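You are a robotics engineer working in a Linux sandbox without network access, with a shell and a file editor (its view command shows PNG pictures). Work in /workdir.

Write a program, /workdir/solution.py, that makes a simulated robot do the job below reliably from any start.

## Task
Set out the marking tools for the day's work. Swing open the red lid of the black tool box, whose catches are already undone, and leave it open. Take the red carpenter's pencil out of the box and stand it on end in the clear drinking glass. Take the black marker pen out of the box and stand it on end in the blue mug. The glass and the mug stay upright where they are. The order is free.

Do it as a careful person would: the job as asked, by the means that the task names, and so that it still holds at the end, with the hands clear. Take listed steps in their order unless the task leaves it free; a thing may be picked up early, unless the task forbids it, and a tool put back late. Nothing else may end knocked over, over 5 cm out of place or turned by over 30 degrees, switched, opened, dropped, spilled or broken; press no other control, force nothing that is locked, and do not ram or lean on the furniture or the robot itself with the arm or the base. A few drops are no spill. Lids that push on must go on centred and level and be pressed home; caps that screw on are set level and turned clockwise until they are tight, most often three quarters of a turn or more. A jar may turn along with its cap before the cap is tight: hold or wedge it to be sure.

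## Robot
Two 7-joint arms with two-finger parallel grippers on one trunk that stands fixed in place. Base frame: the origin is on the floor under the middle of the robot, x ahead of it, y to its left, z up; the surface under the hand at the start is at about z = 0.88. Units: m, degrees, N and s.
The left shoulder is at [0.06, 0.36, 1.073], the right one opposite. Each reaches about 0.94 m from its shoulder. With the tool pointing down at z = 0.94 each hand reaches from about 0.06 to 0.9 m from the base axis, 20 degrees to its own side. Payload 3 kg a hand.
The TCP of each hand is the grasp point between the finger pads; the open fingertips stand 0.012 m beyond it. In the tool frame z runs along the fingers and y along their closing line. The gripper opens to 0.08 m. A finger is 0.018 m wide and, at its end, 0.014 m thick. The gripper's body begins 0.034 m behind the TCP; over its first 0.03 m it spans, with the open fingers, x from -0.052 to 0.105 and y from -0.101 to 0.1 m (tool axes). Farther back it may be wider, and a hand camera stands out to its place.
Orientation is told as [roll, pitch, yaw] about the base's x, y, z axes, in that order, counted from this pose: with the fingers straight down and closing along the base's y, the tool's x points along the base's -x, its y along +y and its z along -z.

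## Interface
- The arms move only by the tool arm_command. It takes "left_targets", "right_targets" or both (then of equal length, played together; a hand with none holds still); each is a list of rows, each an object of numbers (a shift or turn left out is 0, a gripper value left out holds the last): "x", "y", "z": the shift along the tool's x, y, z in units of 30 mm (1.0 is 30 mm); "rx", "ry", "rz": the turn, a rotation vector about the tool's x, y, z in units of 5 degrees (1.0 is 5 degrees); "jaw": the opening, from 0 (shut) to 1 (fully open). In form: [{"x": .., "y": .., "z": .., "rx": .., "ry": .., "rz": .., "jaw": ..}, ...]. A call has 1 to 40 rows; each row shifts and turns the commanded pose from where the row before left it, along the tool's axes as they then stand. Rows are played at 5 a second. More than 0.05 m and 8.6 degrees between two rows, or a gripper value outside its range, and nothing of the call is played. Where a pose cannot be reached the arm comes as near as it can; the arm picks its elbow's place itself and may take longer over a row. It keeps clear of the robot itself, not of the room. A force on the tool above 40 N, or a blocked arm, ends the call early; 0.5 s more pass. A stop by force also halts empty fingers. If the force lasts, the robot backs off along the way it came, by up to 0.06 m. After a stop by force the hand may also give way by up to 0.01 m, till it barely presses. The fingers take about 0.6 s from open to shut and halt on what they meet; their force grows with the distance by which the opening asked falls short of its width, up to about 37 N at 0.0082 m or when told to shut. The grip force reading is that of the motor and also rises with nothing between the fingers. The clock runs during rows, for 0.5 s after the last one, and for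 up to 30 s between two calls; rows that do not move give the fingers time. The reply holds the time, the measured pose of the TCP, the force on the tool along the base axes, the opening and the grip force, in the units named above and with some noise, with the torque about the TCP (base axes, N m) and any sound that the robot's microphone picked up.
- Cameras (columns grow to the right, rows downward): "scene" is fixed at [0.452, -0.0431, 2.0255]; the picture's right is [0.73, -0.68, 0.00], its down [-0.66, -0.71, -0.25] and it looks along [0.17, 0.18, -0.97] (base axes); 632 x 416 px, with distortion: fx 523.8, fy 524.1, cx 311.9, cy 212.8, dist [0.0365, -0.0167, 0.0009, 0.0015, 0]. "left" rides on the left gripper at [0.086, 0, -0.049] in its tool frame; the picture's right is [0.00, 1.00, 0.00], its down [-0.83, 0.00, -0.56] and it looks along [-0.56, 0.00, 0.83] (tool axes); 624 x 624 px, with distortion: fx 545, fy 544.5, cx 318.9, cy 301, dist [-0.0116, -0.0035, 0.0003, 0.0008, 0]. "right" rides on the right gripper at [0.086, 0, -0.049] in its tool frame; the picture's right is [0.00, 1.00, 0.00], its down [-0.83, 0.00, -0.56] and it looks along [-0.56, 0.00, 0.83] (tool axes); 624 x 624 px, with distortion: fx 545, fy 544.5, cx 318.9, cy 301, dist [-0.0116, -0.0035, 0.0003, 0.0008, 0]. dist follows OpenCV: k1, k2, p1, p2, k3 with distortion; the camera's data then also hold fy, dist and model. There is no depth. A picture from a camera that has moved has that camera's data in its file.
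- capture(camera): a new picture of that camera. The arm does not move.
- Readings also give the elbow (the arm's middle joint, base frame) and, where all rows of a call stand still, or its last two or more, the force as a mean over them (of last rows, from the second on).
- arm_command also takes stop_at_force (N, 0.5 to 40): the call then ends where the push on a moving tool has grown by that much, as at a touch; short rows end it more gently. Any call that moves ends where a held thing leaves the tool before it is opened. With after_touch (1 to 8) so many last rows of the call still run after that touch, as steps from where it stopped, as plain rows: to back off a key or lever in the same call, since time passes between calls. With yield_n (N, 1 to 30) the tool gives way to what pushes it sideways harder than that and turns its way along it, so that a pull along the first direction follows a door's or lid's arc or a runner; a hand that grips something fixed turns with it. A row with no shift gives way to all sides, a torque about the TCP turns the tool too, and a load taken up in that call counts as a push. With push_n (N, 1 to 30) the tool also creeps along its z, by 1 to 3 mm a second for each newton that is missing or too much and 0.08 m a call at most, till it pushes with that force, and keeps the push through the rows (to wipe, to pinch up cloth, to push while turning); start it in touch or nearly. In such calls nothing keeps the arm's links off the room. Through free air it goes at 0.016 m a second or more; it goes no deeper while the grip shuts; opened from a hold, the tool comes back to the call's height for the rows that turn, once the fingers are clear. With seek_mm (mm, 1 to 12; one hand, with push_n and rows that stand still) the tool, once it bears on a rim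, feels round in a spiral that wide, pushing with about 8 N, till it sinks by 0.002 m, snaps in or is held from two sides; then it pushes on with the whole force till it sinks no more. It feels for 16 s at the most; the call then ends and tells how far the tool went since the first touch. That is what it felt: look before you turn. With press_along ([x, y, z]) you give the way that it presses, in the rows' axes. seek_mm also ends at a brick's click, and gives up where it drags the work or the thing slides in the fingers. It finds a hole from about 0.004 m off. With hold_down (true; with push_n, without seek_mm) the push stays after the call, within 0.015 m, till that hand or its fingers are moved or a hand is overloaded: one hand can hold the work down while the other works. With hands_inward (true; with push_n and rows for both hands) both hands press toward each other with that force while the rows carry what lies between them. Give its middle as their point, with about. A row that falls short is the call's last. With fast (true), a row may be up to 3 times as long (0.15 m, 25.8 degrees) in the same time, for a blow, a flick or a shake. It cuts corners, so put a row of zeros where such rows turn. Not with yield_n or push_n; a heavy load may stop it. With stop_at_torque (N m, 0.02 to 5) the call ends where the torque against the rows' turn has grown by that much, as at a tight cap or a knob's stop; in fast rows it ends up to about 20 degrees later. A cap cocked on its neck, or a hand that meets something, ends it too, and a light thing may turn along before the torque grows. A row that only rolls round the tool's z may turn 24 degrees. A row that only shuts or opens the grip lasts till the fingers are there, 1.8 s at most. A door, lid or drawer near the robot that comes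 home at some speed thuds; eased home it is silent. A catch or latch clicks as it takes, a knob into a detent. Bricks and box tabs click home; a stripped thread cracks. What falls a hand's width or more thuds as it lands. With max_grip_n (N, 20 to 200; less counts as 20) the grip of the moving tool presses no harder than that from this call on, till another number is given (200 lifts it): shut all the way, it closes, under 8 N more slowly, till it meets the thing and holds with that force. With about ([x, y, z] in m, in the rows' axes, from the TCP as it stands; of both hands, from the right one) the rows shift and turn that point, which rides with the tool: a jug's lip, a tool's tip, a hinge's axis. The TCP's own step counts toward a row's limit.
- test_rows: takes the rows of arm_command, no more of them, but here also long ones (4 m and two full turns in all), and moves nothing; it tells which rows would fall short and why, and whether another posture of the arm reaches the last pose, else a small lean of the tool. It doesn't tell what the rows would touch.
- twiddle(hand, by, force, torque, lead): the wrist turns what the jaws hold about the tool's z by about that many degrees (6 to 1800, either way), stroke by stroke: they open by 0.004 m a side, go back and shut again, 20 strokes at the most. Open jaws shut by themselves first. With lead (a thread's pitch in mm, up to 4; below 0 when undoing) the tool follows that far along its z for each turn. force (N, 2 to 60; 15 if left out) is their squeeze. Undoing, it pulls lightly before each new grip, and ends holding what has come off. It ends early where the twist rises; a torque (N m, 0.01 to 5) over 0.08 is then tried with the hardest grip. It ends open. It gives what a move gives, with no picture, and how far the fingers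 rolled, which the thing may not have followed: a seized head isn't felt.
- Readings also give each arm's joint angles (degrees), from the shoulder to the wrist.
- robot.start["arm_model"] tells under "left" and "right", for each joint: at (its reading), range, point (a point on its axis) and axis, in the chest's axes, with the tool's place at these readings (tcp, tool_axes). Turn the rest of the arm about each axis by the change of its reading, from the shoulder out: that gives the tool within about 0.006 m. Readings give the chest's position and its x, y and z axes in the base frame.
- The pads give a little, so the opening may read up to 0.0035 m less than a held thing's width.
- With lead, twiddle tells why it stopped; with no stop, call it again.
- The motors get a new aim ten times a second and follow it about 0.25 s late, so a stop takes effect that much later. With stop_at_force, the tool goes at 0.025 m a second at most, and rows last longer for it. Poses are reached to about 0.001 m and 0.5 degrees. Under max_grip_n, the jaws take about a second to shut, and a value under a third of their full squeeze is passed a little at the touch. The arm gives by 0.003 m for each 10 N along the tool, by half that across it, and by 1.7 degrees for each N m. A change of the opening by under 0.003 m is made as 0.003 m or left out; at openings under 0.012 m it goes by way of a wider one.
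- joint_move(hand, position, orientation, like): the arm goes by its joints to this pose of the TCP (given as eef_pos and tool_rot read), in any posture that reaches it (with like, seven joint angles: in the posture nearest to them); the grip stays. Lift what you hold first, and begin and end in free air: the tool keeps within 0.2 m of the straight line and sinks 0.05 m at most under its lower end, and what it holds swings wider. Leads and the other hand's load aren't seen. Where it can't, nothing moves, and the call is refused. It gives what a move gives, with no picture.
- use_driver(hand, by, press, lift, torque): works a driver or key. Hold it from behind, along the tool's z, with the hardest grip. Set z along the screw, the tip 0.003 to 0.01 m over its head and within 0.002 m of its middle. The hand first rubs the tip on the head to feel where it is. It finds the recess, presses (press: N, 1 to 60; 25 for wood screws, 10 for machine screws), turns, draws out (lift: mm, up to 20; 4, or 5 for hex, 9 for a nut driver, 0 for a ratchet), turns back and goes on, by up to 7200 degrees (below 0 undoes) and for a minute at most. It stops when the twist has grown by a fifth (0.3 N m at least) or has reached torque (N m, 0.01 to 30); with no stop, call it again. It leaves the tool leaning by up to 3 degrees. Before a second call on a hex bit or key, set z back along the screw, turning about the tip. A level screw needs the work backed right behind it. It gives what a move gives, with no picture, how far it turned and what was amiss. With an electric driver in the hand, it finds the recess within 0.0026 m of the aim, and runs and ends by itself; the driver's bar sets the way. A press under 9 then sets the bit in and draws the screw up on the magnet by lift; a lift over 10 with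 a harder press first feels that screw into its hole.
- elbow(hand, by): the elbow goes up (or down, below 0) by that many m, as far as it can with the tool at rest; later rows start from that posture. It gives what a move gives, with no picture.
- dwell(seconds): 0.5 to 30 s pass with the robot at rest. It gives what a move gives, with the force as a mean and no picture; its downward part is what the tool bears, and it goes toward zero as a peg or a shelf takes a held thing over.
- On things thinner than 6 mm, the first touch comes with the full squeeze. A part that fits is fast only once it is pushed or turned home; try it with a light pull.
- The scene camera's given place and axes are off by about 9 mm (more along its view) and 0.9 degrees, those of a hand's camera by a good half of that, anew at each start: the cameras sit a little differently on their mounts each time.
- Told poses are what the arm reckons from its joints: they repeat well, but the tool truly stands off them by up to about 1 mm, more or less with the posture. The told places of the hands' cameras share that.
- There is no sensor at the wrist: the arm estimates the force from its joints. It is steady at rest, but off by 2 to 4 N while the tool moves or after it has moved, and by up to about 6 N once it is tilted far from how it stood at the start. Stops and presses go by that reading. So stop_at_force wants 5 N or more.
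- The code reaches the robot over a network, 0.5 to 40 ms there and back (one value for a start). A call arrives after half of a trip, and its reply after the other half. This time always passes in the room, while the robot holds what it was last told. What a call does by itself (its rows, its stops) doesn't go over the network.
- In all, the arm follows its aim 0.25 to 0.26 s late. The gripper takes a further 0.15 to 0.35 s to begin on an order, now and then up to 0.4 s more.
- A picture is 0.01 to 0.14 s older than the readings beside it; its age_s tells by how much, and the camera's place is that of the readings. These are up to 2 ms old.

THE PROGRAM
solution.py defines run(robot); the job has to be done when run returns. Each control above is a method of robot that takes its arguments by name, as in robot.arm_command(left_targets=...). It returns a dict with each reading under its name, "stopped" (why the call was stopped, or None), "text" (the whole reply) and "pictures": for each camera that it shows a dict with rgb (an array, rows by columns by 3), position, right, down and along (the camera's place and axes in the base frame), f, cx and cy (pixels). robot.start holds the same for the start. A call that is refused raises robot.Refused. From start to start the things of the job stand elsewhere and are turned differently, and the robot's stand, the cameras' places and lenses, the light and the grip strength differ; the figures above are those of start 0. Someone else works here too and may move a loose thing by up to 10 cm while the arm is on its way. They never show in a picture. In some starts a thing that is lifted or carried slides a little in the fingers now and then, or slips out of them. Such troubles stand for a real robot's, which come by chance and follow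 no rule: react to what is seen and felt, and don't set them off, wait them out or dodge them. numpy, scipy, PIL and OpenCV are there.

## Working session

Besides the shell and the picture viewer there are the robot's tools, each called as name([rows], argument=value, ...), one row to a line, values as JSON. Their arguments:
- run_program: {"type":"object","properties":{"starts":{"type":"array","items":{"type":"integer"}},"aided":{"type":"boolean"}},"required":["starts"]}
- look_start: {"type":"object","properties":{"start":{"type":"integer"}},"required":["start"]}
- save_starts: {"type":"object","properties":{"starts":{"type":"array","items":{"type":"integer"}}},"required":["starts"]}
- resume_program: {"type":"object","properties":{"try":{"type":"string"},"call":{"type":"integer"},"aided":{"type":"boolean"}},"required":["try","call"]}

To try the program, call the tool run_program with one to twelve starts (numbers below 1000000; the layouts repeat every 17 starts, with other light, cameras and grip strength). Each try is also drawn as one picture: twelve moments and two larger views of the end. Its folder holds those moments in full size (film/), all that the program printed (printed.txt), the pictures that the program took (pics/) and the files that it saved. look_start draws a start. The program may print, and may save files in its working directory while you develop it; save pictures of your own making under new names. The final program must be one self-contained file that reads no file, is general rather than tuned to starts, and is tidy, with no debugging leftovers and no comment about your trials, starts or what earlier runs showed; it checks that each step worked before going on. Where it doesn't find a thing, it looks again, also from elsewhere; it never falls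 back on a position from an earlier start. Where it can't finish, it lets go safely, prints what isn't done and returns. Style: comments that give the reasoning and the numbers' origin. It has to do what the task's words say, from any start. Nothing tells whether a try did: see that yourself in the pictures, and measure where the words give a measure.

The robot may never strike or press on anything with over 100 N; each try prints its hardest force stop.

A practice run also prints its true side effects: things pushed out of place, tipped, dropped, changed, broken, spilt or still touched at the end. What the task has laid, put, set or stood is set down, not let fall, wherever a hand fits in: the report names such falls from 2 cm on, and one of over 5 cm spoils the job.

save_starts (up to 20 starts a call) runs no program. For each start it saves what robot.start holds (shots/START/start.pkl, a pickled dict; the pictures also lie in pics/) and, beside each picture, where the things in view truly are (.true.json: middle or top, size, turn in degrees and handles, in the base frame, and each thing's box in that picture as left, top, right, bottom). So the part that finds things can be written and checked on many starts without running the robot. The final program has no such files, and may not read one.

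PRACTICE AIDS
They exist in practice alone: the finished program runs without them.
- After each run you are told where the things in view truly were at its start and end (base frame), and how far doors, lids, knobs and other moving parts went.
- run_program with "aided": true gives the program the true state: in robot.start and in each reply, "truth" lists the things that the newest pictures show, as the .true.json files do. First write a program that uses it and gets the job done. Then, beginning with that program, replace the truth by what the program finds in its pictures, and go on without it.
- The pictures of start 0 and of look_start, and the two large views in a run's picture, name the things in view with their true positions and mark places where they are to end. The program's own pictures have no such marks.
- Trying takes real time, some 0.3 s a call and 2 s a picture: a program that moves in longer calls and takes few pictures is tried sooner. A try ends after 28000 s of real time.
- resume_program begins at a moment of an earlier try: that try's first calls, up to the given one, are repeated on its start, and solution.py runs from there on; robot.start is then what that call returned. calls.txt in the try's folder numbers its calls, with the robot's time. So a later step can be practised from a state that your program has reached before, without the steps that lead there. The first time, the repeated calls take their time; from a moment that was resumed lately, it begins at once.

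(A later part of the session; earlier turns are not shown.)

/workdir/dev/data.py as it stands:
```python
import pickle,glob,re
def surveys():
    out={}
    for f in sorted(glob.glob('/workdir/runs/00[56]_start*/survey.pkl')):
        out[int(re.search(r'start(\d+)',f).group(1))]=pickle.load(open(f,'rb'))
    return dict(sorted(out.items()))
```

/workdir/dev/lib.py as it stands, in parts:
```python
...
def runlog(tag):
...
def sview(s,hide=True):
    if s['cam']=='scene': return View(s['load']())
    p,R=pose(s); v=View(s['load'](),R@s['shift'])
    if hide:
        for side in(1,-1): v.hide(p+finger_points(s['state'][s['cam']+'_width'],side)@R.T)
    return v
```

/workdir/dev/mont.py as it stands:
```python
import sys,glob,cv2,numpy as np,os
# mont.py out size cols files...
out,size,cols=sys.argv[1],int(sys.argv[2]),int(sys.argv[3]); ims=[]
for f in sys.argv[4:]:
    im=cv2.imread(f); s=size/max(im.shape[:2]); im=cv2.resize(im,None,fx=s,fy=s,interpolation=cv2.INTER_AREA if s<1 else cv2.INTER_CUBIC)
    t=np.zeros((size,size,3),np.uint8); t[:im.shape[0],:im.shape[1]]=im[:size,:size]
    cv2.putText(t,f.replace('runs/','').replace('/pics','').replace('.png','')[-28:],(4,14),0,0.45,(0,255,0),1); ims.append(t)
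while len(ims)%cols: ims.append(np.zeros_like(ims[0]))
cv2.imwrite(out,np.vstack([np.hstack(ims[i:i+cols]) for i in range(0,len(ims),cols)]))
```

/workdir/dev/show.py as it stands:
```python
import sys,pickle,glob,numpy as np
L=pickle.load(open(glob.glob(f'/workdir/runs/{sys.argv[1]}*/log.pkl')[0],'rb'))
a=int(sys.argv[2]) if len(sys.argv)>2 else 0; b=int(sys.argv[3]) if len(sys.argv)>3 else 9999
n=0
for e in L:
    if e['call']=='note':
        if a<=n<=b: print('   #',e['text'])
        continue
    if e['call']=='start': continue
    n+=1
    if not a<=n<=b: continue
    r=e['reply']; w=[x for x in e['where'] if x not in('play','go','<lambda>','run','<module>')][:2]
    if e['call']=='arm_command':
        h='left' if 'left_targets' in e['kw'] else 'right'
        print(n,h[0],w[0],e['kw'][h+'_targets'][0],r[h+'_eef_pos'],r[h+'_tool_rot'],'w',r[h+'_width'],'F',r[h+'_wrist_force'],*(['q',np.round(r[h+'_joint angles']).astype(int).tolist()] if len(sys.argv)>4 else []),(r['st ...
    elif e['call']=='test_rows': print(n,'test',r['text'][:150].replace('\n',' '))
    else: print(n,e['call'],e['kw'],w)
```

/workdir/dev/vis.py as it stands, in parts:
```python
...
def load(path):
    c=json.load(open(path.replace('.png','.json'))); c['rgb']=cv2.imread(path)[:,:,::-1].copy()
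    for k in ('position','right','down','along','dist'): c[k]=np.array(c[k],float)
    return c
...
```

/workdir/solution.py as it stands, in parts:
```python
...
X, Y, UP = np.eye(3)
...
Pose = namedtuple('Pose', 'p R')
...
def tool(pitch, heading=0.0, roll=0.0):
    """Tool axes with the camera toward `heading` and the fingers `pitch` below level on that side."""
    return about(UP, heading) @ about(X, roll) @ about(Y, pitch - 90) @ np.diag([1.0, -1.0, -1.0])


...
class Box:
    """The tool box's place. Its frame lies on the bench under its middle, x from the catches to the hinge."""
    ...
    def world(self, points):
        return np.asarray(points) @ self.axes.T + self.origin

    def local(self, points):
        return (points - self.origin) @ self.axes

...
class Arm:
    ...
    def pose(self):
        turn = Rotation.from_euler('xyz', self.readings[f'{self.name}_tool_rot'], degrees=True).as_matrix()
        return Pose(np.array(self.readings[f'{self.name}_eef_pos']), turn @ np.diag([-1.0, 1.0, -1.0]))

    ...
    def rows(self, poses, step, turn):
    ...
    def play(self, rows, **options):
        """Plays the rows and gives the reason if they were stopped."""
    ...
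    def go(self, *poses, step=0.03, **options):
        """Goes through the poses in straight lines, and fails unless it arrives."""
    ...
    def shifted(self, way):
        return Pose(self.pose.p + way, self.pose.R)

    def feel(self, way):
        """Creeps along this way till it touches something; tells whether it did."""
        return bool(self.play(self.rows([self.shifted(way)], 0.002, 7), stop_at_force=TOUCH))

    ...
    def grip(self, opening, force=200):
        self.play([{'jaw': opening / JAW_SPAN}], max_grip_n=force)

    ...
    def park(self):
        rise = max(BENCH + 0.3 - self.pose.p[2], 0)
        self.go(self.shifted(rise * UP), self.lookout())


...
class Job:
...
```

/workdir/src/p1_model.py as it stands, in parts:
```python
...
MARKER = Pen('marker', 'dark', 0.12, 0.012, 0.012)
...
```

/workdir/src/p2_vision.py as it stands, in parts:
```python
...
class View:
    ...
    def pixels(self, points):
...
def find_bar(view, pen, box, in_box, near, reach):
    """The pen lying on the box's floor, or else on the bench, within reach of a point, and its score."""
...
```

```bash
cd /workdir/dev; ls ../runs; python3 rep.py 012_start19 '.*'; python3 show.py 012_start19 60 100 q; ls ../runs/012_start19/ ../runs/012_start19/pics | head -80
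```

```text
002_start0
003_start0
004_start0
005_start12
005_start16
006_start0
006_start1
006_start2
006_start3
006_start4
006_start5
006_start6
006_start7
007_start12
008_start12
009_start12
010_start3
011_start3
012_start17
012_start18
012_start19
012_start21
012_start22
012_start23
012_start24
012_start25
012_start26
012_start27
012_start28
012_start29
012_start19 M off 508 z [0.882, 0.897] tilt 23 P off 212 z [0.88, 1.03] tilt 100 #lid [ 0.7289 0.0505 -0.2638] 0.9141 #lid [ 0.7298 0.0551 -0.1984] 0.9514 #lid red 0.0283 1. #marker [0.7198 0.1041 0.89 ] -0.5 0.8367 #near [0.7188 0.1051 0.89 ] -1. 0.8018 #grasp [-0.0112 0.05 0.0174] [ 0.1736 -0.003 -0.9848] 
    40 pick MOVE M [-10.  56.  10.]->[ 24. 118.  10.] yaw 179.0->-179.0 tilt 23 #floor 0.0003 #marker [0.7548 0.1671 0.89 ] 0.5 0.7046 #near [0.7548 0.1667 0.89 ] 0.5 0.6738 #marker [0.7558 0.1661 0.89 ] 0.5 0.7185 #near [0.7528 0.1671 0.89 ] 1. 0.7363 #pencil [0.7283 0.0081 0.888 ] -1. 0.8454 #near [0.7273 0.0076 0.888 ] -0.5 0.9218 #grasp [-0.0103 -0.0474 0.0174] [ 0.1736 -0.0015 -0.9848] #floor 0.0005 
    93 stand STOP stopped in row 14 (left hand): the held thing left the tool; the commanded pose is now the measured one #pencil [0.6999 0.2292 0.888 ] -12.5 0.0521
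60 capture {'camera': 'left'} ['look', 'look_into_box']
   # marker [0.7558 0.1661 0.89  ] 0.5 0.7185
61 l pick 7 [0.7114, 0.1657, 1.0803] [0.0, 34.1, 179.6] w 0.0 F [0.6, -0.8, 1.9] q [-118, -15, 133, 116, 0, 21, -161] 
62 capture {'camera': 'left'} ['look', 'pick']
   # near [0.7528 0.1671 0.89  ] 1. 0.7363
63 capture {'camera': 'left'} ['look', '_run_code']
64 l park 15 [0.5296, 0.3596, 1.3292] [-0.2, 39.9, 179.9] w 0.0 F [0.3, -1.0, 1.2] q [-128, 47, 146, 127, -43, 58, -150] 
65 capture {'camera': 'right'} ['look', '_run_code']
66 r park 2 [0.5297, -0.3596, 1.3302] [0.0, 40.0, 179.7] w 0.0 F [-1.0, 1.3, -3.0] q [8, -36, -6, 130, -7, 46, -175] 
67 r look_into_box 15 [0.6425, 0.0355, 1.2288] [0.2, 40.0, -179.9] w 0.0 F [-1.1, 0.0, -2.4] q [14, 10, 26, 95, -39, 49, -122] 
68 capture {'camera': 'right'} ['look', 'look_into_box']
   # pencil [0.7283 0.0081 0.888 ] -1. 0.8454
69 r pick 6 [0.6841, 0.0078, 1.0805] [0.2, 34.1, -179.8] w 0.0 F [-0.2, 2.1, -2.2] q [10, 21, 26, 100, -44, 39, -118] 
70 capture {'camera': 'right'} ['look', 'pick']
   # near [0.7273 0.0076 0.888 ] -0.5 0.9218
71 test every row is in reach
   # grasp [-0.0103 -0.0474  0.0174] [ 0.1736 -0.0015 -0.9848]
72 r grip 1 [0.6843, 0.0074, 1.0802] [0.2, 34.1, -179.9] w 0.04 F [-0.4, 2.0, -2.8] q [10, 21, 26, 100, -44, 39, -118] 
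73 r pick 4 [0.7198, 0.0087, 1.0378] [0.2, 9.8, 179.9] w 0.04 F [-0.4, 0.0, -1.0] q [9, 39, 30, 74, -27, 65, -137] 
74 r pick 13 [0.7196, 0.007, 0.9108] [-0.1, 10.0, 179.5] w 0.04 F [-0.6, 0.3, -0.4] q [10, 46, 27, 81, -31, 51, -133] 
75 capture {'camera': 'right'} ['look', 'pick']
76 r feel 11 [0.7196, 0.0074, 0.8979] [0.0, 10.0, 179.5] w 0.04 F [-1.5, 0.0, 0.6] q [10, 47, 27, 81, -32, 50, -133] stopped in row 11 (right hand): the force on the tool changed by as much as was asked; the
   # floor 0.0005
77 r pick 1 [0.7198, 0.0073, 0.8989] [-0.1, 10.0, 179.5] w 0.04 F [-1.8, -0.2, -0.8] q [10, 47, 27, 81, -32, 50, -133] 
78 r grip 1 [0.7198, 0.0072, 0.8989] [-0.1, 10.0, 179.5] w 0.0129 F [-1.7, -0.2, -0.8] q [10, 47, 27, 81, -32, 50, -133] 
79 capture {'camera': 'right'} ['look', 'pick']
80 r pick 10 [0.7191, 0.0066, 1.0383] [-0.1, 10.0, 179.5] w 0.0129 F [-0.1, 0.7, -1.3] q [9, 38, 30, 75, -26, 64, -137] 
81 r hand_over 27 [0.6695, 0.008, 1.1292] [0.0, -45.1, 89.6] w 0.0129 F [2.5, 1.6, -2.1] q [-8, 22, 38, 95, 35, 51, -84] 
82 capture {'camera': 'right'} ['look', 'hand_over']
83 l grip 1 [0.53, 0.3595, 1.3294] [-0.2, 39.8, 180.0] w 0.03 F [1.0, 0.0, 1.2] q [-129, 47, 146, 127, -43, 58, -150] 
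84 l hand_over 13 [0.6696, 0.0784, 1.2118] [35.0, -0.1, -180.0] w 0.03 F [-0.1, 1.7, -0.6] q [-40, 29, 73, 89, 4, 65, -155] 
85 capture {'camera': 'left'} ['look', 'hand_over']
86 l hand_over 11 [0.6694, 0.0473, 1.1672] [34.9, 0.0, 180.0] w 0.03 F [-0.4, 1.9, 2.1] q [-36, 31, 70, 92, 2, 58, -154] 
87 l grip 1 [0.6693, 0.0478, 1.1671] [34.9, 0.0, -180.0] w 0.0081 F [-0.7, 1.8, 3.2] q [-36, 31, 70, 93, 2, 58, -154] 
88 r grip 1 [0.6691, 0.0082, 1.1291] [0.0, -44.9, 89.7] w 0.0361 F [4.8, -0.1, -3.0] q [-8, 22, 38, 95, 35, 51, -83] 
89 r hand_over 4 [0.669, -0.0347, 1.1713] [0.0, -44.9, 89.6] w 0.0361 F [3.0, 0.5, -2.9] q [-13, 17, 37, 94, 37, 58, -84] 
90 capture {'camera': 'right'} ['look', 'hand_over']
91 r park 23 [0.5301, -0.3605, 1.3275] [-0.4, 40.2, 179.9] w 0.0361 F [-0.3, 1.7, -2.3] q [-19, -38, 14, 130, 17, 47, -192] 
92 l stand 40 [0.6512, 0.1425, 1.1691] [0.2, -0.1, 23.2] w 0.0081 F [-0.1, -1.2, 0.2] q [2, 13, 21, 88, -5, 80, 47] 
93 l stand 23 [0.6047, 0.3921, 1.1701] [0.1, -0.1, 23.2] w 0.0 F [0.2, -0.8, 1.3] q [-12, -3, 8, 108, 0, 76, 20] stopped in row 14 (left hand): the held thing left the tool; the commanded pose is now the
94 capture {'camera': 'left'} ['look', '_run_code']
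95 l park 36 [0.5296, 0.3602, 1.3296] [0.0, 40.2, 179.9] w 0.0 F [0.2, 0.0, 0.2] q [17, -37, -13, 130, -14, 47, -170] 
96 capture {'camera': 'right'} ['look', '_run_code']
97 r park 2 [0.5299, -0.3595, 1.3302] [0.2, 40.2, -179.9] w 0.0361 F [-0.7, 1.6, -2.1] q [-20, -38, 14, 130, 16, 47, -191] 
98 r look_into_box 15 [0.6454, 0.0368, 1.2303] [-0.3, 39.9, 179.5] w 0.0361 F [-1.6, 1.1, -1.6] q [-81, -22, 110, 96, -3, 42, -142] 
99 capture {'camera': 'right'} ['look', 'look_into_box']
   # pencil [0.6999 0.2292 0.888 ] -12.5 0.0521
100 r park 16 [0.5293, -0.3612, 1.3301] [0.0, 40.2, -179.8] w 0.0361 F [-2.2, 2.8, -2.3] q [-19, -38, 14, 130, 16, 47, -192] 
../runs/012_start19/:
calls.txt
film
film.png
log.pkl
pics
printed.txt
solution.py

../runs/012_start19/pics:
000_left.json
000_left.png
000_right.json
000_right.png
000_scene.json
000_scene.png
007_left.json
007_left.png
012_right.json
012_right.png
015_left.json
015_left.png
019_right.json
019_right.png
021_scene.json
021_scene.png
024_left.json
024_left.png
027_left.json
027_left.png
038_left.json
038_left.png
043_left.json
043_left.png
046_left.json
046_left.png
052_left.json
052_left.png
056_left.json
056_left.png
059_left.json
059_left.png
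061_right.json
061_right.png
065_left.json
065_left.png
068_left.json
068_left.png
069_left.json
069_left.png
072_right.json
072_right.png
075_left.json
075_left.png
078_left.json
078_left.png
079_left.json
079_left.png
081_right.json
081_right.png
085_right.json
085_right.png
088_right.json
088_right.png
094_right.json
094_right.png
098_right.json
098_right.png
102_right.json
102_right.png
105_left.json
105_left.png
111_right.json
111_right.png
116_left.json
116_left.png
119_right.json
119_right.png
122_right.json
122_right.png
```

```bash
cd /workdir/dev; python3 rep.py 012_start18 '.*'; python3 show.py 012_start18 30 100 ; ls ../runs/012_start18/pics | grep png
```

```text
012_start18 M off 499 z [0.882, 0.897] tilt 67 P off 540 z [0.884, 0.892] tilt 0 #lid [ 0.7282 0.0504 -0.4384] 0.9164 #lid [ 0.73 0.0574 -0.3689] 0.8279 #lid red 0.0814 1. #marker [0.719 0.1059 0.89 ] -1. 0.8331 #near [0.718 0.1064 0.89 ] -1. 0.793 #grasp [-0.0123 0.0489 0.0174] [ 0.1736 -0.003 -0.9848] 
    40 pick MOVE M [-11.  57.  10.]->[-24. -13.  10.] yaw 179.0->178.0 tilt 23 #floor 0.0004 #marker [0.7045 0.0364 0.89 ] 0. 0.7139 #near [0.7055 0.0369 0.89 ] 0. 0.7163 #grasp [-0.0204 -0.0206 0.016 ] [ 0. 0. -1.] #floor 0.0083 #marker [0.7046 0.0417 0.89 ] -1.5 0.419
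30 l look_into_box 7 [0.6457, 0.0777, 1.2305] [-0.1, 40.3, 179.6] w 0.0518 F [0.5, -0.6, 1.4] 
31 capture {'camera': 'left'} ['look', 'look_into_box']
32 l park 12 [0.531, 0.3599, 1.3291] [0.4, 39.8, -179.9] w 0.0518 F [0.9, -1.1, 0.9] 
   # lid red 0.0814 1.
33 l look_into_box 11 [0.6456, 0.0774, 1.2303] [0.0, 40.1, 179.7] w 0.0518 F [-1.4, -1.5, 0.7] 
34 capture {'camera': 'left'} ['look', 'look_into_box']
   # marker [0.719  0.1059 0.89  ] -1. 0.8331
35 l pick 6 [0.6741, 0.107, 1.0796] [-0.5, 34.1, 179.5] w 0.0518 F [-0.6, -1.0, 1.9] 
36 capture {'camera': 'left'} ['look', 'pick']
   # near [0.718  0.1064 0.89  ] -1. 0.793
37 test every row is in reach
   # grasp [-0.0123  0.0489  0.0174] [ 0.1736 -0.003  -0.9848]
38 l grip 1 [0.6736, 0.1078, 1.0796] [-0.5, 34.1, 179.4] w 0.0398 F [-0.3, -1.2, 0.9] 
39 l pick 4 [0.7177, 0.106, 1.0381] [0.4, 9.9, 179.0] w 0.0398 F [0.7, -1.0, 0.4] 
40 l pick 13 [0.7172, 0.107, 0.911] [0.0, 9.9, 179.3] w 0.0398 F [2.1, -0.9, 0.8] 
41 capture {'camera': 'left'} ['look', 'pick']
42 l feel 11 [0.7173, 0.107, 0.8978] [0.0, 9.9, 179.4] w 0.0398 F [-0.9, -0.8, 1.9] stopped in row 9 (left hand): the force on the tool changed by as much as was asked; the c
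   # floor 0.0004
43 l pick 1 [0.7177, 0.1072, 0.8988] [0.0, 9.9, 179.4] w 0.0398 F [-0.7, -0.8, 1.1] 
44 l grip 1 [0.7177, 0.1072, 0.8988] [0.0, 9.9, 179.4] w 0.0 F [-0.8, -0.8, 1.1] 
45 capture {'camera': 'left'} ['look', 'pick']
46 l pick 10 [0.7172, 0.1071, 1.0383] [0.0, 9.9, 179.4] w 0.0 F [0.1, -1.0, 0.5] 
47 capture {'camera': 'left'} ['look', '_run_code']
48 l park 17 [0.5306, 0.3588, 1.3292] [-0.2, 40.1, 179.7] w 0.0 F [1.0, -0.7, 1.1] 
49 capture {'camera': 'right'} ['look', '_run_code']
50 r park 2 [0.5298, -0.3594, 1.3305] [0.1, 40.0, 180.0] w 0.0 F [1.9, 1.0, -2.1] 
51 l look_into_box 11 [0.6446, 0.0772, 1.2305] [0.1, 39.9, 179.5] w 0.0 F [-0.2, -0.2, 0.8] 
52 capture {'camera': 'left'} ['look', 'look_into_box']
   # marker [0.7045 0.0364 0.89  ] 0. 0.7139
53 l pick 6 [0.6593, 0.0364, 1.0797] [-0.2, 34.1, 179.8] w 0.0 F [1.6, 0.0, 0.2] 
54 capture {'camera': 'left'} ['look', 'pick']
   # near [0.7055 0.0369 0.89  ] 0. 0.7163
55 test every row is in reach
   # grasp [-0.0204 -0.0206  0.016 ] [ 0.  0. -1.]
56 l grip 1 [0.6591, 0.0364, 1.0798] [-0.1, 34.1, 179.8] w 0.04 F [1.7, -0.4, 0.2] 
57 l pick 5 [0.7095, 0.0374, 1.038] [0.1, -0.2, -180.0] w 0.04 F [-0.3, -0.6, -0.1] 
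58 l pick 13 [0.7097, 0.0374, 0.9104] [0.0, 0.0, -179.9] w 0.04 F [0.1, -0.3, 0.5] 
59 capture {'camera': 'left'} ['look', 'pick']
60 l feel 11 [0.7097, 0.0368, 0.9043] [0.1, 0.0, -179.9] w 0.04 F [0.7, 0.6, -0.1] stopped in row 7 (left hand): the force on the tool changed by as much as was asked; the c
   # floor 0.0083
61 l pick 1 [0.7096, 0.0369, 0.9054] [0.0, 0.0, -179.9] w 0.04 F [0.6, 0.2, 0.0] 
62 l grip 1 [0.7099, 0.0371, 0.908] [0.1, 0.0, -180.0] w 0.0 F [-0.6, -0.9, 5.9] 
63 capture {'camera': 'left'} ['look', 'pick']
64 l pick 9 [0.7093, 0.0369, 1.0345] [0.1, 0.0, -179.9] w 0.0 F [0.9, 0.4, -0.8] 
65 capture {'camera': 'left'} ['look', '_run_code']
66 l park 19 [0.5281, 0.3589, 1.3307] [0.1, 40.3, -179.9] w 0.0 F [0.4, -1.7, 1.0] 
67 capture {'camera': 'right'} ['look', '_run_code']
68 r park 2 [0.5295, -0.3597, 1.3305] [0.1, 40.0, 180.0] w 0.0 F [1.4, 0.7, -0.9] 
69 l look_into_box 11 [0.6451, 0.0785, 1.2296] [-0.3, 39.9, 179.5] w 0.0 F [-0.3, -0.2, 0.4] 
70 capture {'camera': 'left'} ['look', 'look_into_box']
   # marker [0.7046 0.0417 0.89  ] -1.5 0.419
71 l park 12 [0.5304, 0.3602, 1.3287] [0.0, 40.1, 179.7] w 0.0 F [-0.3, -1.5, 0.9] 
72 r search 1 [0.5299, -0.3598, 1.3302] [0.1, 40.0, 180.0] w 0.0 F [0.3, 1.4, -0.8] 
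73 capture {'camera': 'right'} ['look', 'search']
74 r search 1 [0.5299, -0.3599, 1.3302] [0.1, 40.0, 180.0] w 0.0 F [0.3, 1.3, -0.9] 
75 l pick 30 [0.7164, -0.1883, 1.1572] [0.1, 35.8, 179.9] w 0.0 F [1.2, 0.9, 1.3] 
76 capture {'camera': 'left'} ['look', '_run_code']
77 l park 21 [0.7146, -0.1891, 1.1601] [0.2, 35.9, -179.9] w 0.0 F [1.2, -1.8, 1.3] 
000_left.png
000_right.png
000_scene.png
007_left.png
012_right.png
015_left.png
019_right.png
021_scene.png
024_left.png
027_left.png
039_left.png
043_left.png
046_left.png
052_left.png
056_left.png
059_left.png
061_right.png
065_left.png
068_left.png
074_left.png
078_left.png
081_left.png
083_right.png
087_left.png
091_right.png
095_left.png
```

```bash
cd /workdir/dev; python3 mont.py /workdir/view/m.png 500 3 ../runs/012_start19/pics/{105_left,111_right,116_left}.png ../runs/012_start18/pics/{068_left,074_left,091_right}.png; python3 - <<'E'
import pickle,glob
L=pickle.load(open('/workdir/runs/012_start19/log.pkl','rb'))
n=0
for e in L:
    if e['call'] in('note','start'): continue
    n+=1
    if n in(92,93,94,95):
        print(n,e['reply']['text'][:400] if n==93 else '')
        for t in e['reply'].get('truth',[]):
            if 'pencil' in t['name'] or 'tumbler' in t['name']: print('  ',{k:v for k,v in t.items() if k not in('box',)})
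E
```

```text
92 
   {'name': 'carpenter pencil', 'centre': [0.651, 0.143, 1.11], 'size': [0.15, 0.014, 0.008], 'yaw': -124.0, 'tilt': 90, 'foot_top_z': [1.035, 1.185]}
   {'name': 'tumbler', 'centre': [0.567, 0.582, 0.926], 'size': [0.08, 0.078, 0.092], 'yaw': 64.0, 'tilt': 0, 'foot_top_z': [0.88, 0.972]}
93 time_s: 180.2
left_eef_pos: [0.6047, 0.3921, 1.1701]
left_tool_rot: [0.1, -0.1, 23.2]
left_wrist_force: [0.2, -0.8, 1.3]
left_moment: [0.09, 0.01, 0.06]
left_width: 0.0
left_grasp_force: 27.9
left_joint angles: [-12.0, -3.2, 8.5, 107.6, 0.4, 75.5, 19.5]
left_elbow: [0.125, 0.361, 1.3929]
right_eef_pos: [0.5299, -0.3607, 1.3287]
right_tool_rot: [-0.5, 40.2, 179.7]
right_wrist_force: [-1.7, 1.5, -2.
   {'name': 'carpenter pencil', 'centre': [0.616, 0.374, 0.956], 'size': [0.15, 0.014, 0.008], 'yaw': 74.0, 'tilt': 98, 'foot_top_z': [0.881, 1.031]}
   {'name': 'tumbler', 'centre': [0.567, 0.582, 0.926], 'size': [0.08, 0.078, 0.092], 'yaw': 64.0, 'tilt': 0, 'foot_top_z': [0.88, 0.972]}
94 
   {'name': 'carpenter pencil', 'centre': [0.617, 0.376, 0.955], 'size': [0.15, 0.014, 0.008], 'yaw': 75.0, 'tilt': 100, 'foot_top_z': [0.88, 1.03]}
   {'name': 'tumbler', 'centre': [0.567, 0.582, 0.926], 'size': [0.08, 0.078, 0.092], 'yaw': 64.0, 'tilt': 0, 'foot_top_z': [0.88, 0.972]}
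95 
```

View /workdir/view/m.png

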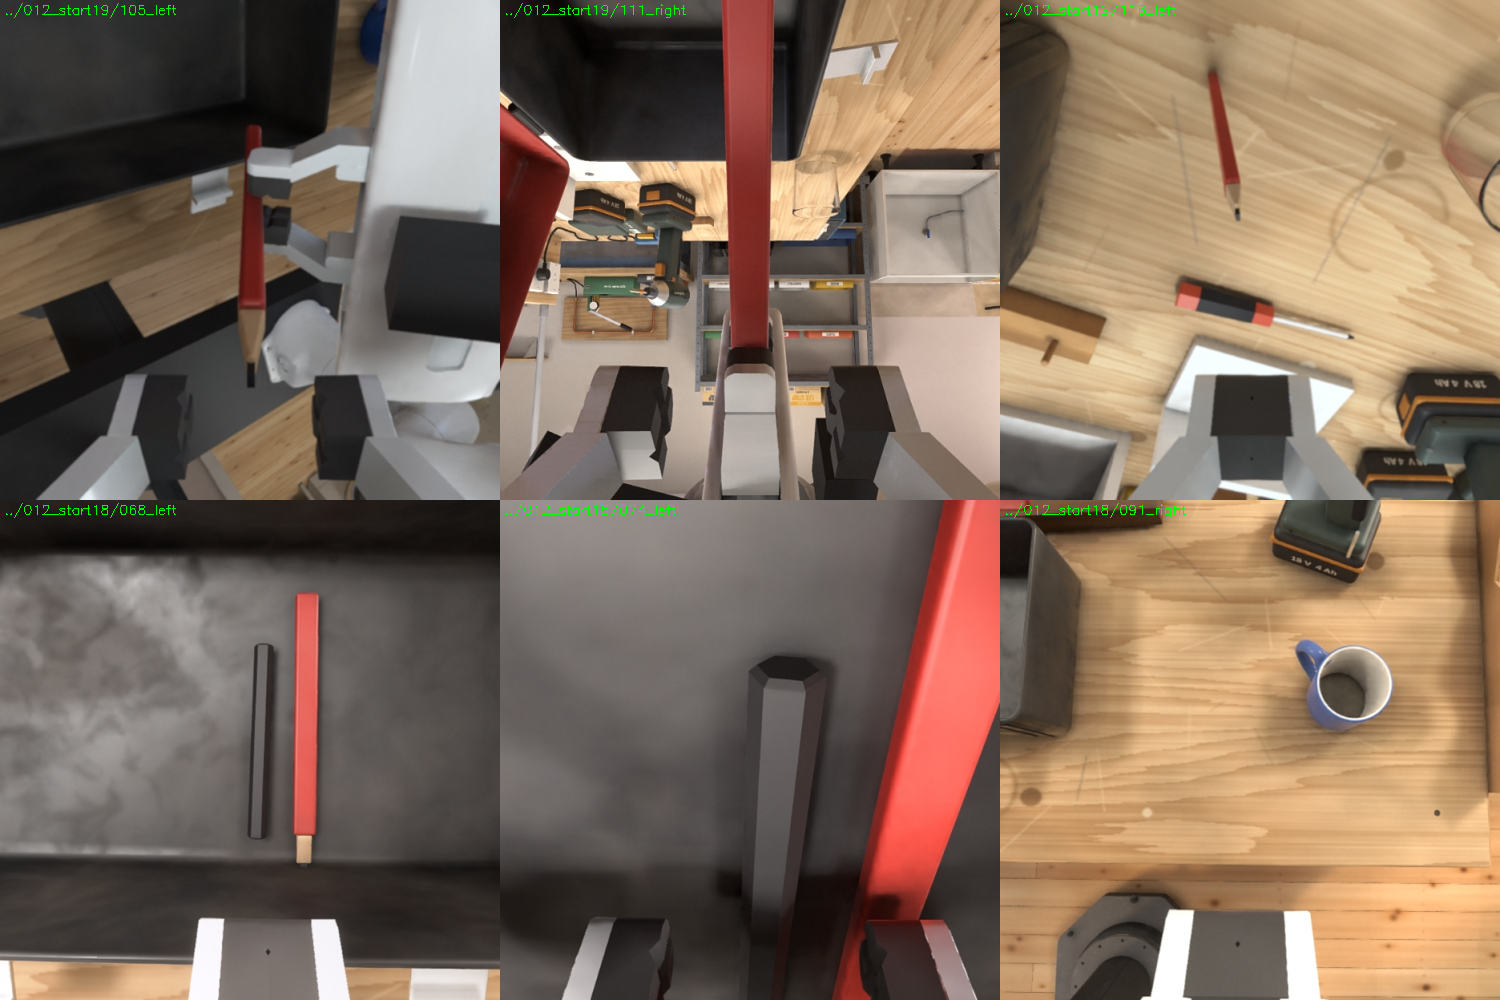

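```bash
cd /workdir; cat runs/012_start19/printed.txt; sed -n 44,62p runs/012_start19/calls.txt | cut -c1-170; cat dev/e6.py; cd dev; python3 - <<'E'
import pickle
L=pickle.load(open('/workdir/runs/012_start19/log.pkl','rb'))
for e in L:
    if e['call']=='capture' and 'look_into_box' in e['where']:
        for t in e['reply']['truth']: print({k:v for k,v in t.items() if k!='box'})
        break
E
```

```text
the fingers didn't get the marker
the left hand has no room to take the marker
the left hand has no room to take the marker
the left arm was stopped in row 14 (left hand): the held thing left the tool; the commanded pose is now the measured one
the right arm fell short of its pose
: the right arm fell short of its pose

During handling of the above exception, another exception occurred:

Traceback (most recent call last):
  File "solution.py", line 694, in run
    _run(_Spy(robot))
    ~~~~^^^^^^^^^^^^^
  File "solution.py", line 668, in run
    arm.park()
    ~~~~~~~~^^
  File "solution.py", line 407, in park
    self.go(self.shifted(rise * UP), self.lookout())
    ~~~~~~~^^^^^^^^^^^^^^^^^^^^^^^^^^^^^^^^^^^^^^^^^
  File "solution.py", line 356, in go
    raise Failed(f'the {self.name} arm fell short of its pose')
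<run_path>.Failed: the right arm fell short of its pose

44 82.1 s arm_command
45 82.2 s capture
46 84.8 s arm_command
47 84.8 s capture
48 88.8 s arm_command
49 88.8 s capture
50 89.8 s arm_command
51 92.6 s arm_command
52 92.7 s capture
53 98.3 s arm_command
54 98.3 s capture
55 100.0 s capture
56 103.5 s arm_command
57 103.6 s capture
58 104.5 s arm_command
59 107.3 s arm_command
60 107.3 s capture
61 113.4 s arm_command
62 113.4 s capture
def run(robot):
    b=Bot(robot)
    lid=thing(robot.start,'tool box lid'); H=np.array(lid['pivot'])
    def tool(pitch,yaw=0):
        a=np.radians(pitch);y=np.radians(yaw)
        return frame([np.cos(a)*np.cos(y),np.cos(a)*np.sin(y),-np.sin(a)],[np.sin(a)*np.cos(y),np.sin(a)*np.sin(y),np.cos(a)])
    def lidpt(th,r,n,dy=0):
        t=np.radians(th); return H+r*np.array([-np.cos(t),0,np.sin(t)])+n*np.array([np.sin(t),0,np.cos(t)])+[0,dy,0]
    C=np.array([-0.002,0,0.006])
    def at(th,r,pitch): R=tool(pitch); return (lidpt(th,r,0.005,0.112)-R@C,R)
    h='left'
    b.jaw(h,0.65)
    b.move(h,[at(0,0.26,18)]); b.snap(h)
    b.move(h,[at(0,0.225,18)],step=0.01)
    b.move(h,[at(0,0.212,18)],step=0.002,stop_at_force=5)
    p,R=b.pose(h); r0=H[0]-(p+R@C)[0]; print('r at touch',r0)
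    r=r0+0.001
    b.move(h,[at(0,r,18)])
    b.jaw(h,0,max_grip_n=20); b.snap(h)
    for t0 in range(0,105,15):
        b.move(h,[at(t,r,18-8*t/105) for t in np.arange(t0+3,t0+16,3)])
        x=b.snap(h); l=thing(x,'tool box lid'); print(t0+15,l['now'],l['pivot'],b.last[h+'_grasp_force'],b.last[h+'_moment'])
    b.jaw(h,0.65)
    p,R=b.pose(h); b.move(h,[(p-R[:,2]*0.06,R)]); b.snap(h)
{'name': 'tool box lid', 'centre': [0.902, 0.056, 1.099], 'handles': [[0.897, 0.056, 1.213]], 'moves': 'turns', 'axis': [0.01, 1.0, 0.0], 'pivot': [0.835, 0.057, 1.004], 'now': 105.0, 'shut_open': [0.0, 105.0]}
{'name': 'carpenter pencil', 'centre': [0.724, 0.007, 0.888], 'size': [0.15, 0.014, 0.008], 'yaw': 180.0, 'tilt': 0, 'foot_top_z': [0.884, 0.892]}
{'name': 'tumbler', 'centre': [0.567, 0.582, 0.926], 'size': [0.08, 0.078, 0.092], 'yaw': 64.0, 'tilt': 0, 'foot_top_z': [0.88, 0.972]}
{'name': 'marker pen', 'centre': [0.72, 0.106, 0.89], 'size': [0.12, 0.012, 0.012], 'yaw': 179.0, 'tilt': 23, 'foot_top_z': [0.882, 0.897]}
{'name': 'mug', 'centre': [0.692, -0.323, 0.927], 'size': [0.116, 0.078, 0.095], 'yaw': 35.0, 'tilt': 0, 'foot_top_z': [0.88, 0.975], 'handles': [[0.735, -0.292, 0.935]]}
{'name': 'left tool box catch', 'centre': [0.603, 0.171, 0.96], 'handles': [[0.572, 0.171, 0.951]], 'moves': 'turns', 'axis': [-0.01, -1.0, 0.0], 'pivot': [0.623, 0.171, 0.973], 'now': 100.0, 'shut_open': [0.0, 100.0]}
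{'name': 'right tool box catch', 'centre': [0.601, -0.053, 0.96], 'handles': [[0.57, -0.053, 0.951]], 'moves': 'turns', 'axis': [-0.01, -1.0, 0.0], 'pivot': [0.621, -0.053, 0.973], 'now': 100.0, 'shut_open': [0.0, 100.0]}
{'name': 'tool box', 'centre': [0.729, 0.058, 0.941], 'size': [0.4, 0.208, 0.123], 'yaw': -91.0, 'tilt': 0, 'foot_top_z': [0.88, 1.003]}
{'name': 'bench drill chuck', 'centre': [0.9, -0.367, 1.096], 'moves': 'turns', 'axis': [0.34, 0.94, 0.0], 'pivot': [0.893, -0.386, 1.096], 'now': -0.0, 'shut_open': [0.0, 360.0]}
```

```bash
cd /workdir; cat > dev/e7.py <<'E'

def _truth(robot,cam):
    r=robot.capture(camera=cam); return {t['name']:t for t in r['truth']}
def run(robot):
    np.set_printoptions(precision=1,suppress=True)
    job=Job(robot); arm=job.arms[1]
    T=_truth(robot,'scene'); b=T['tool box']; box=Box(*b['centre'][:2],b['yaw']+90)
    def tell(tag,cam='left'):
        t=_truth(robot,cam); T.update(t)
        print(tag,'tcp',box.local(arm.pose.p)*1e3,'F',arm.readings['left_wrist_force'],*[f"{k[:6]} {box.local(np.array(T[k]['centre']))*1e3} {T[k]['yaw']} {T[k]['tilt']}" for k in('marker pen','carpenter pencil','tool box') if k in t])
    arm.grip(0.08)
    R=box.axes@tool(90)
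    arm.go(Pose(box.world([-0.02,0.05,0.2]),R)); tell('above')
    m=box.local(np.array(T['marker pen']['centre']))
    arm.go(Pose(box.world([-0.012,m[1]-0.043,0.16]),R))
    arm.go(Pose(box.world([-0.012,m[1]-0.043,0.04]),R),step=0.01,stop_at_force=12); tell('down')
    print(arm.feel(-0.03*UP)); tell('touch')
    for i in range(4):
        arm.play(arm.rows([arm.shifted(-0.012*Y)],0.004,7),push_n=5); tell('drag')
    arm.go(arm.shifted(0.02*UP)); tell('lift')
    for y in (0.09,0.094,0.098,0.102):
        arm.go(Pose(box.world([-0.02,y,0.04]),R),step=0.005); tell('wall')
    arm.go(Pose(box.world([-0.02,0.06,0.04]),R)); arm.go(arm.shifted(0.2*UP))
    # fall short, then resync
    try: arm.go(Pose(np.array([1.0,0.0,1.25]),R))
    except Failed as e: print(e, arm.pose.p*1e3)
    r=robot.joint_move(hand='left',position=arm.readings['left_eef_pos'],orientation=arm.readings['left_tool_rot'],like=arm.readings['left_joint angles'])
    arm.readings.update(r); print(r['text'][:300], arm.pose.p*1e3)
    arm.park(); print(arm.pose.p*1e3)
E
cat src/p*.py dev/e7.py > solution.py
```

```text
(no output)
```

resume_program(try="012_start19", call=62, aided=true)

```text
start 19: the program crashed; ended at 144 s after 32 calls; force stops 0; side effects: none; picture: runs/013_start19/film.png
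truly, at the start (base frame, m): tool box lid middle [0.727, 0.05, 1.044], turned to -0.0 degrees (shut 0.0, open 105.0); tumbler middle [0.567, 0.582, 0.926], turned 64.0 degrees; mug middle [0.692, -0.323, 0.927], turned 35.0 degrees; right tool box catch middle [0.602, -0.062, 0.96], turned to 100.0 degrees (shut 0.0, open 100.0)
truly, at the end (base frame, m): tool box lid middle [0.9, 0.064, 1.099], turned to 105.0 degrees (shut 0.0, open 105.0); carpenter pencil middle [0.722, 0.017, 0.888], turned 179.0 degrees; tumbler middle [0.567, 0.582, 0.926], turned 64.0 degrees; marker pen middle [0.754, 0.159, 0.89], turned 180.0 degrees; mug middle [0.692, -0.323, 0.927], turned 35.0 degrees; tool box middle [0.728, 0.067, 0.941], turned -91.0 degrees; right tool box catch middle [0.598, -0.042, 0.96], turned to 100.0 degrees (shut 0.0, open 100.0); old batten middle [0.91, -0.09, 0.897], turned 94.0 degrees; first old screw head middle [0.917, -0.19, 0.915], turned to 0.0 degrees (shut 0.0, open 360.0); bench drill chuck middle [0.9, -0.367, 1.096], turned to -0.0 degrees (shut 0.0, open 360.0); cross-head screwdriver middle [0.813, 0.499, 0.892], turned 93.0 degrees
truly, parts that move: tool box lid turns from 0 (shut) to 105 (open) degrees: -0 at the start, -0 to 105 on the way, 105 at the end; right tool box catch turns from 0 (shut) to 100 (open) degrees: 100 at the start, 100 to 100 on the way, 100 at the end; left tool box catch turns from 0 (shut) to 100 (open) degrees: 100 at the start, 100 to 100 on the way, 100 at the end; bench drill chuck turns from 0 (shut) to 360 (open) degrees: -0 at the start, -0 to -0 on the way, -0 at the end; dowel slides from 0 (shut) to 14 (open) mm: 0 at the start, 0 to 0 on the way, 0 at the end; first old screw head turns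 from 0 (shut) to 360 (open) degrees: 0 at the start, 0 to 0 on the way, 0 at the end; cam lock turns from 0 (shut) to 180 (open) degrees: 0 at the start, 0 to 0 on the way, 0 at the end
.1  66.8  27.3] F [0.1, -0.4, 1.4] marker [ 23.1 110.4  10. ] -179.0 23 carpen [ -4.1 -51.1   8. ] 180.0 0 tool b [ 0.  0. 61.] -91.0 0
drag tcp [-11.1  56.2  27.1] F [0.1, 2.1, 4.5] marker [ 24.2 104.4   9. ] -179.0 69 carpen [ -4.1 -51.1   8. ] 180.0 0 tool b [ 0.  0. 61.] -91.0 0
drag tcp [-10.8  43.5  27.9] F [-1.7, 0.8, 6.4] marker [24.3 98.4 10. ] -179.0 129 carpen [ -4.1 -51.1   8. ] 180.0 0 tool b [ 0.  0. 61.] -91.0 0
drag tcp [-11.3  31.3  24.7] F [0.0, 0.1, 0.2] marker [24.4 91.4 10. ] -180.0 157 carpen [ -4.1 -51.1   8. ] 180.0 0 tool b [ 0.  0. 61.] -91.0 0
drag tcp [-10.6  19.1  19.7] F [0.3, 1.0, 0.3] marker [24.4 91.4 10. ] -180.0 157 carpen [ -4.1 -51.1   8. ] 180.0 0 tool b [ 0.  0. 61.] -91.0 0
lift tcp [-11.   19.1  39.8] F [-0.9, -0.6, -1.0] marker [24.4 91.4 10. ] -180.0 157 carpen [ -4.1 -51.1   8. ] 180.0 0 tool b [ 0.  0. 61.] -91.0 0
wall tcp [-20.   90.   39.4] F [0.7, 0.2, 0.3] marker [24.4 91.4 10. ] -180.0 157 carpen [ -4.1 -51.1   8. ] 180.0 0 tool b [ 0.  0. 61.] -91.0 0
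wall tcp [-19.3  92.8  40.6] F [-0.8, -2.5, -1.3] marker [24.4 92.4 10. ] -180.0 157 carpen [ -4.1 -50.1   8. ] 179.0 0 tool b [-0.  1. 61.] -91.0 0
wall tcp [-20.4  96.8  40.2] F [0.7, -4.6, 0.5] marker [23.3 95.4 10. ] -180.0 157 carpen [ -5.2 -47.1   8. ] 180.0 0 tool b [-1.1  4.  61. ] -91.0 0
wall tcp [-19.9 102.7  40.9] F [-1.2, -4.6, 3.4] marker [ 23.2 101.4  10. ] 180.0 157 carpen [ -6.3 -41.1   8. ] 179.0 0 tool b [-1.2  9.  61. ] -91.0 0
the left arm fell short of its pose [ 765.    98.  1143.1]
time_s: 143.0
left_eef_pos: [0.7648, 0.0979, 1.143]
left_tool_rot: [0.4, 0.0, 179.2]
left_wrist_force: [0.7, 0.0, 1.3]
left_moment: [0.12, 0.1, 0.06]
left_width: 0.0801
left_grasp_force: 0.0
left_joint angles: [-149.2, -55.5, 141.9, 26.7, 31.8, 102.3, -166.5]
left_elbow: [0.3411, 0.252, 1.1988]
righ [ 764.8   97.9 1143. ]
Traceback (most recent call last):
  File "solution.py", line 697, in run
    arm.park(); print(arm.pose.p*1e3)
    ~~~~~~~~^^
  File "solution.py", line 407, in park
    self.go(self.shifted(rise * UP), self.lookout())
    ~~~~~~~^^^^^^^^^^^^^^^^^^^^^^^^^^^^^^^^^^^^^^^^^
  File "solution.py", line 356, in go
    raise Failed(f'the {self.name} arm fell short of its pose')
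<run_path>.Failed: the left arm fell short of its pose
```

```bash
cd /workdir/dev; cat > t11.py <<'E'
from lib import *
L,S=runlog('012_start18')
box=Box(0.73,0.0574,-0.37)
for s in S[-3:]:
    print(s['file'][-14:],s['where'][:3],[(t['name'],t['centre']) for t in s['truth'] if t['name'] in('marker pen','carpenter pencil','tool box')])
s=S[-2]; v=sview(s)
for ib in(False,True): 
    b,sc=find_bar(v,MARKER,box,ib,v.origin+0.06*X,0.3); print(ib,b.centre*1e3,b.heading,sc,v.pixels(b.centre))
L,S=runlog('012_start22')
for s in S:
    if 'stand' in s['where']: print(s['file'])
E
python3 t11.py; F=$(ls ../runs/012_start22/pics/*.png | tail -22); echo $F | sed 's#../runs/012_start22/pics/##g'
```

```text
s/087_left.png ['look', 'look_into_box', 'locate_pen'] [('carpenter pencil', [0.723, 0.009, 0.888]), ('marker pen', [0.706, 0.033, 0.89]), ('tool box', [0.729, 0.059, 0.941])]
/091_right.png ['look', 'search', 'locate_pen'] [('carpenter pencil', [0.723, 0.009, 0.888]), ('marker pen', [0.706, 0.033, 0.89])]
s/095_left.png ['look', 'run', 'run'] [('carpenter pencil', [0.723, 0.009, 0.888]), ('marker pen', [0.706, 0.033, 0.89]), ('tool box', [0.729, 0.059, 0.941])]
False [ 844.1 -435.5  886. ] 68.5 0.711769700050354 [390.2  80.9]
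True [721.5 -84.3 890. ] 74.5 0.05139685794711113 [ 36.8 198.1]
/workdir/runs/012_start22/pics/076_right.png
/workdir/runs/012_start22/pics/079_right.png
/workdir/runs/012_start22/pics/083_right.png
/workdir/runs/012_start22/pics/089_right.png
/workdir/runs/012_start22/pics/092_right.png
/workdir/runs/012_start22/pics/125_left.png
/workdir/runs/012_start22/pics/128_left.png
/workdir/runs/012_start22/pics/131_left.png
/workdir/runs/012_start22/pics/137_left.png
/workdir/runs/012_start22/pics/140_left.png
052_left.png 056_left.png 061_left.png 064_right.png 070_left.png 076_right.png 079_right.png 083_right.png 089_right.png 092_right.png 094_right.png 097_right.png 103_right.png 107_right.png 111_right.png 114_left.png 120_right.png 125_left.png 128_left.png 131_left.png 137_left.png 140_left.png
```

```bash
cd /workdir/dev; python3 mont.py /workdir/view/m.png 400 4 ../runs/012_start18/pics/087_left.png ../runs/012_start22/pics/{079_right,083_right,089_right,046_left,128_left,131_left,137_left}.png
```

```text
(no output)
```

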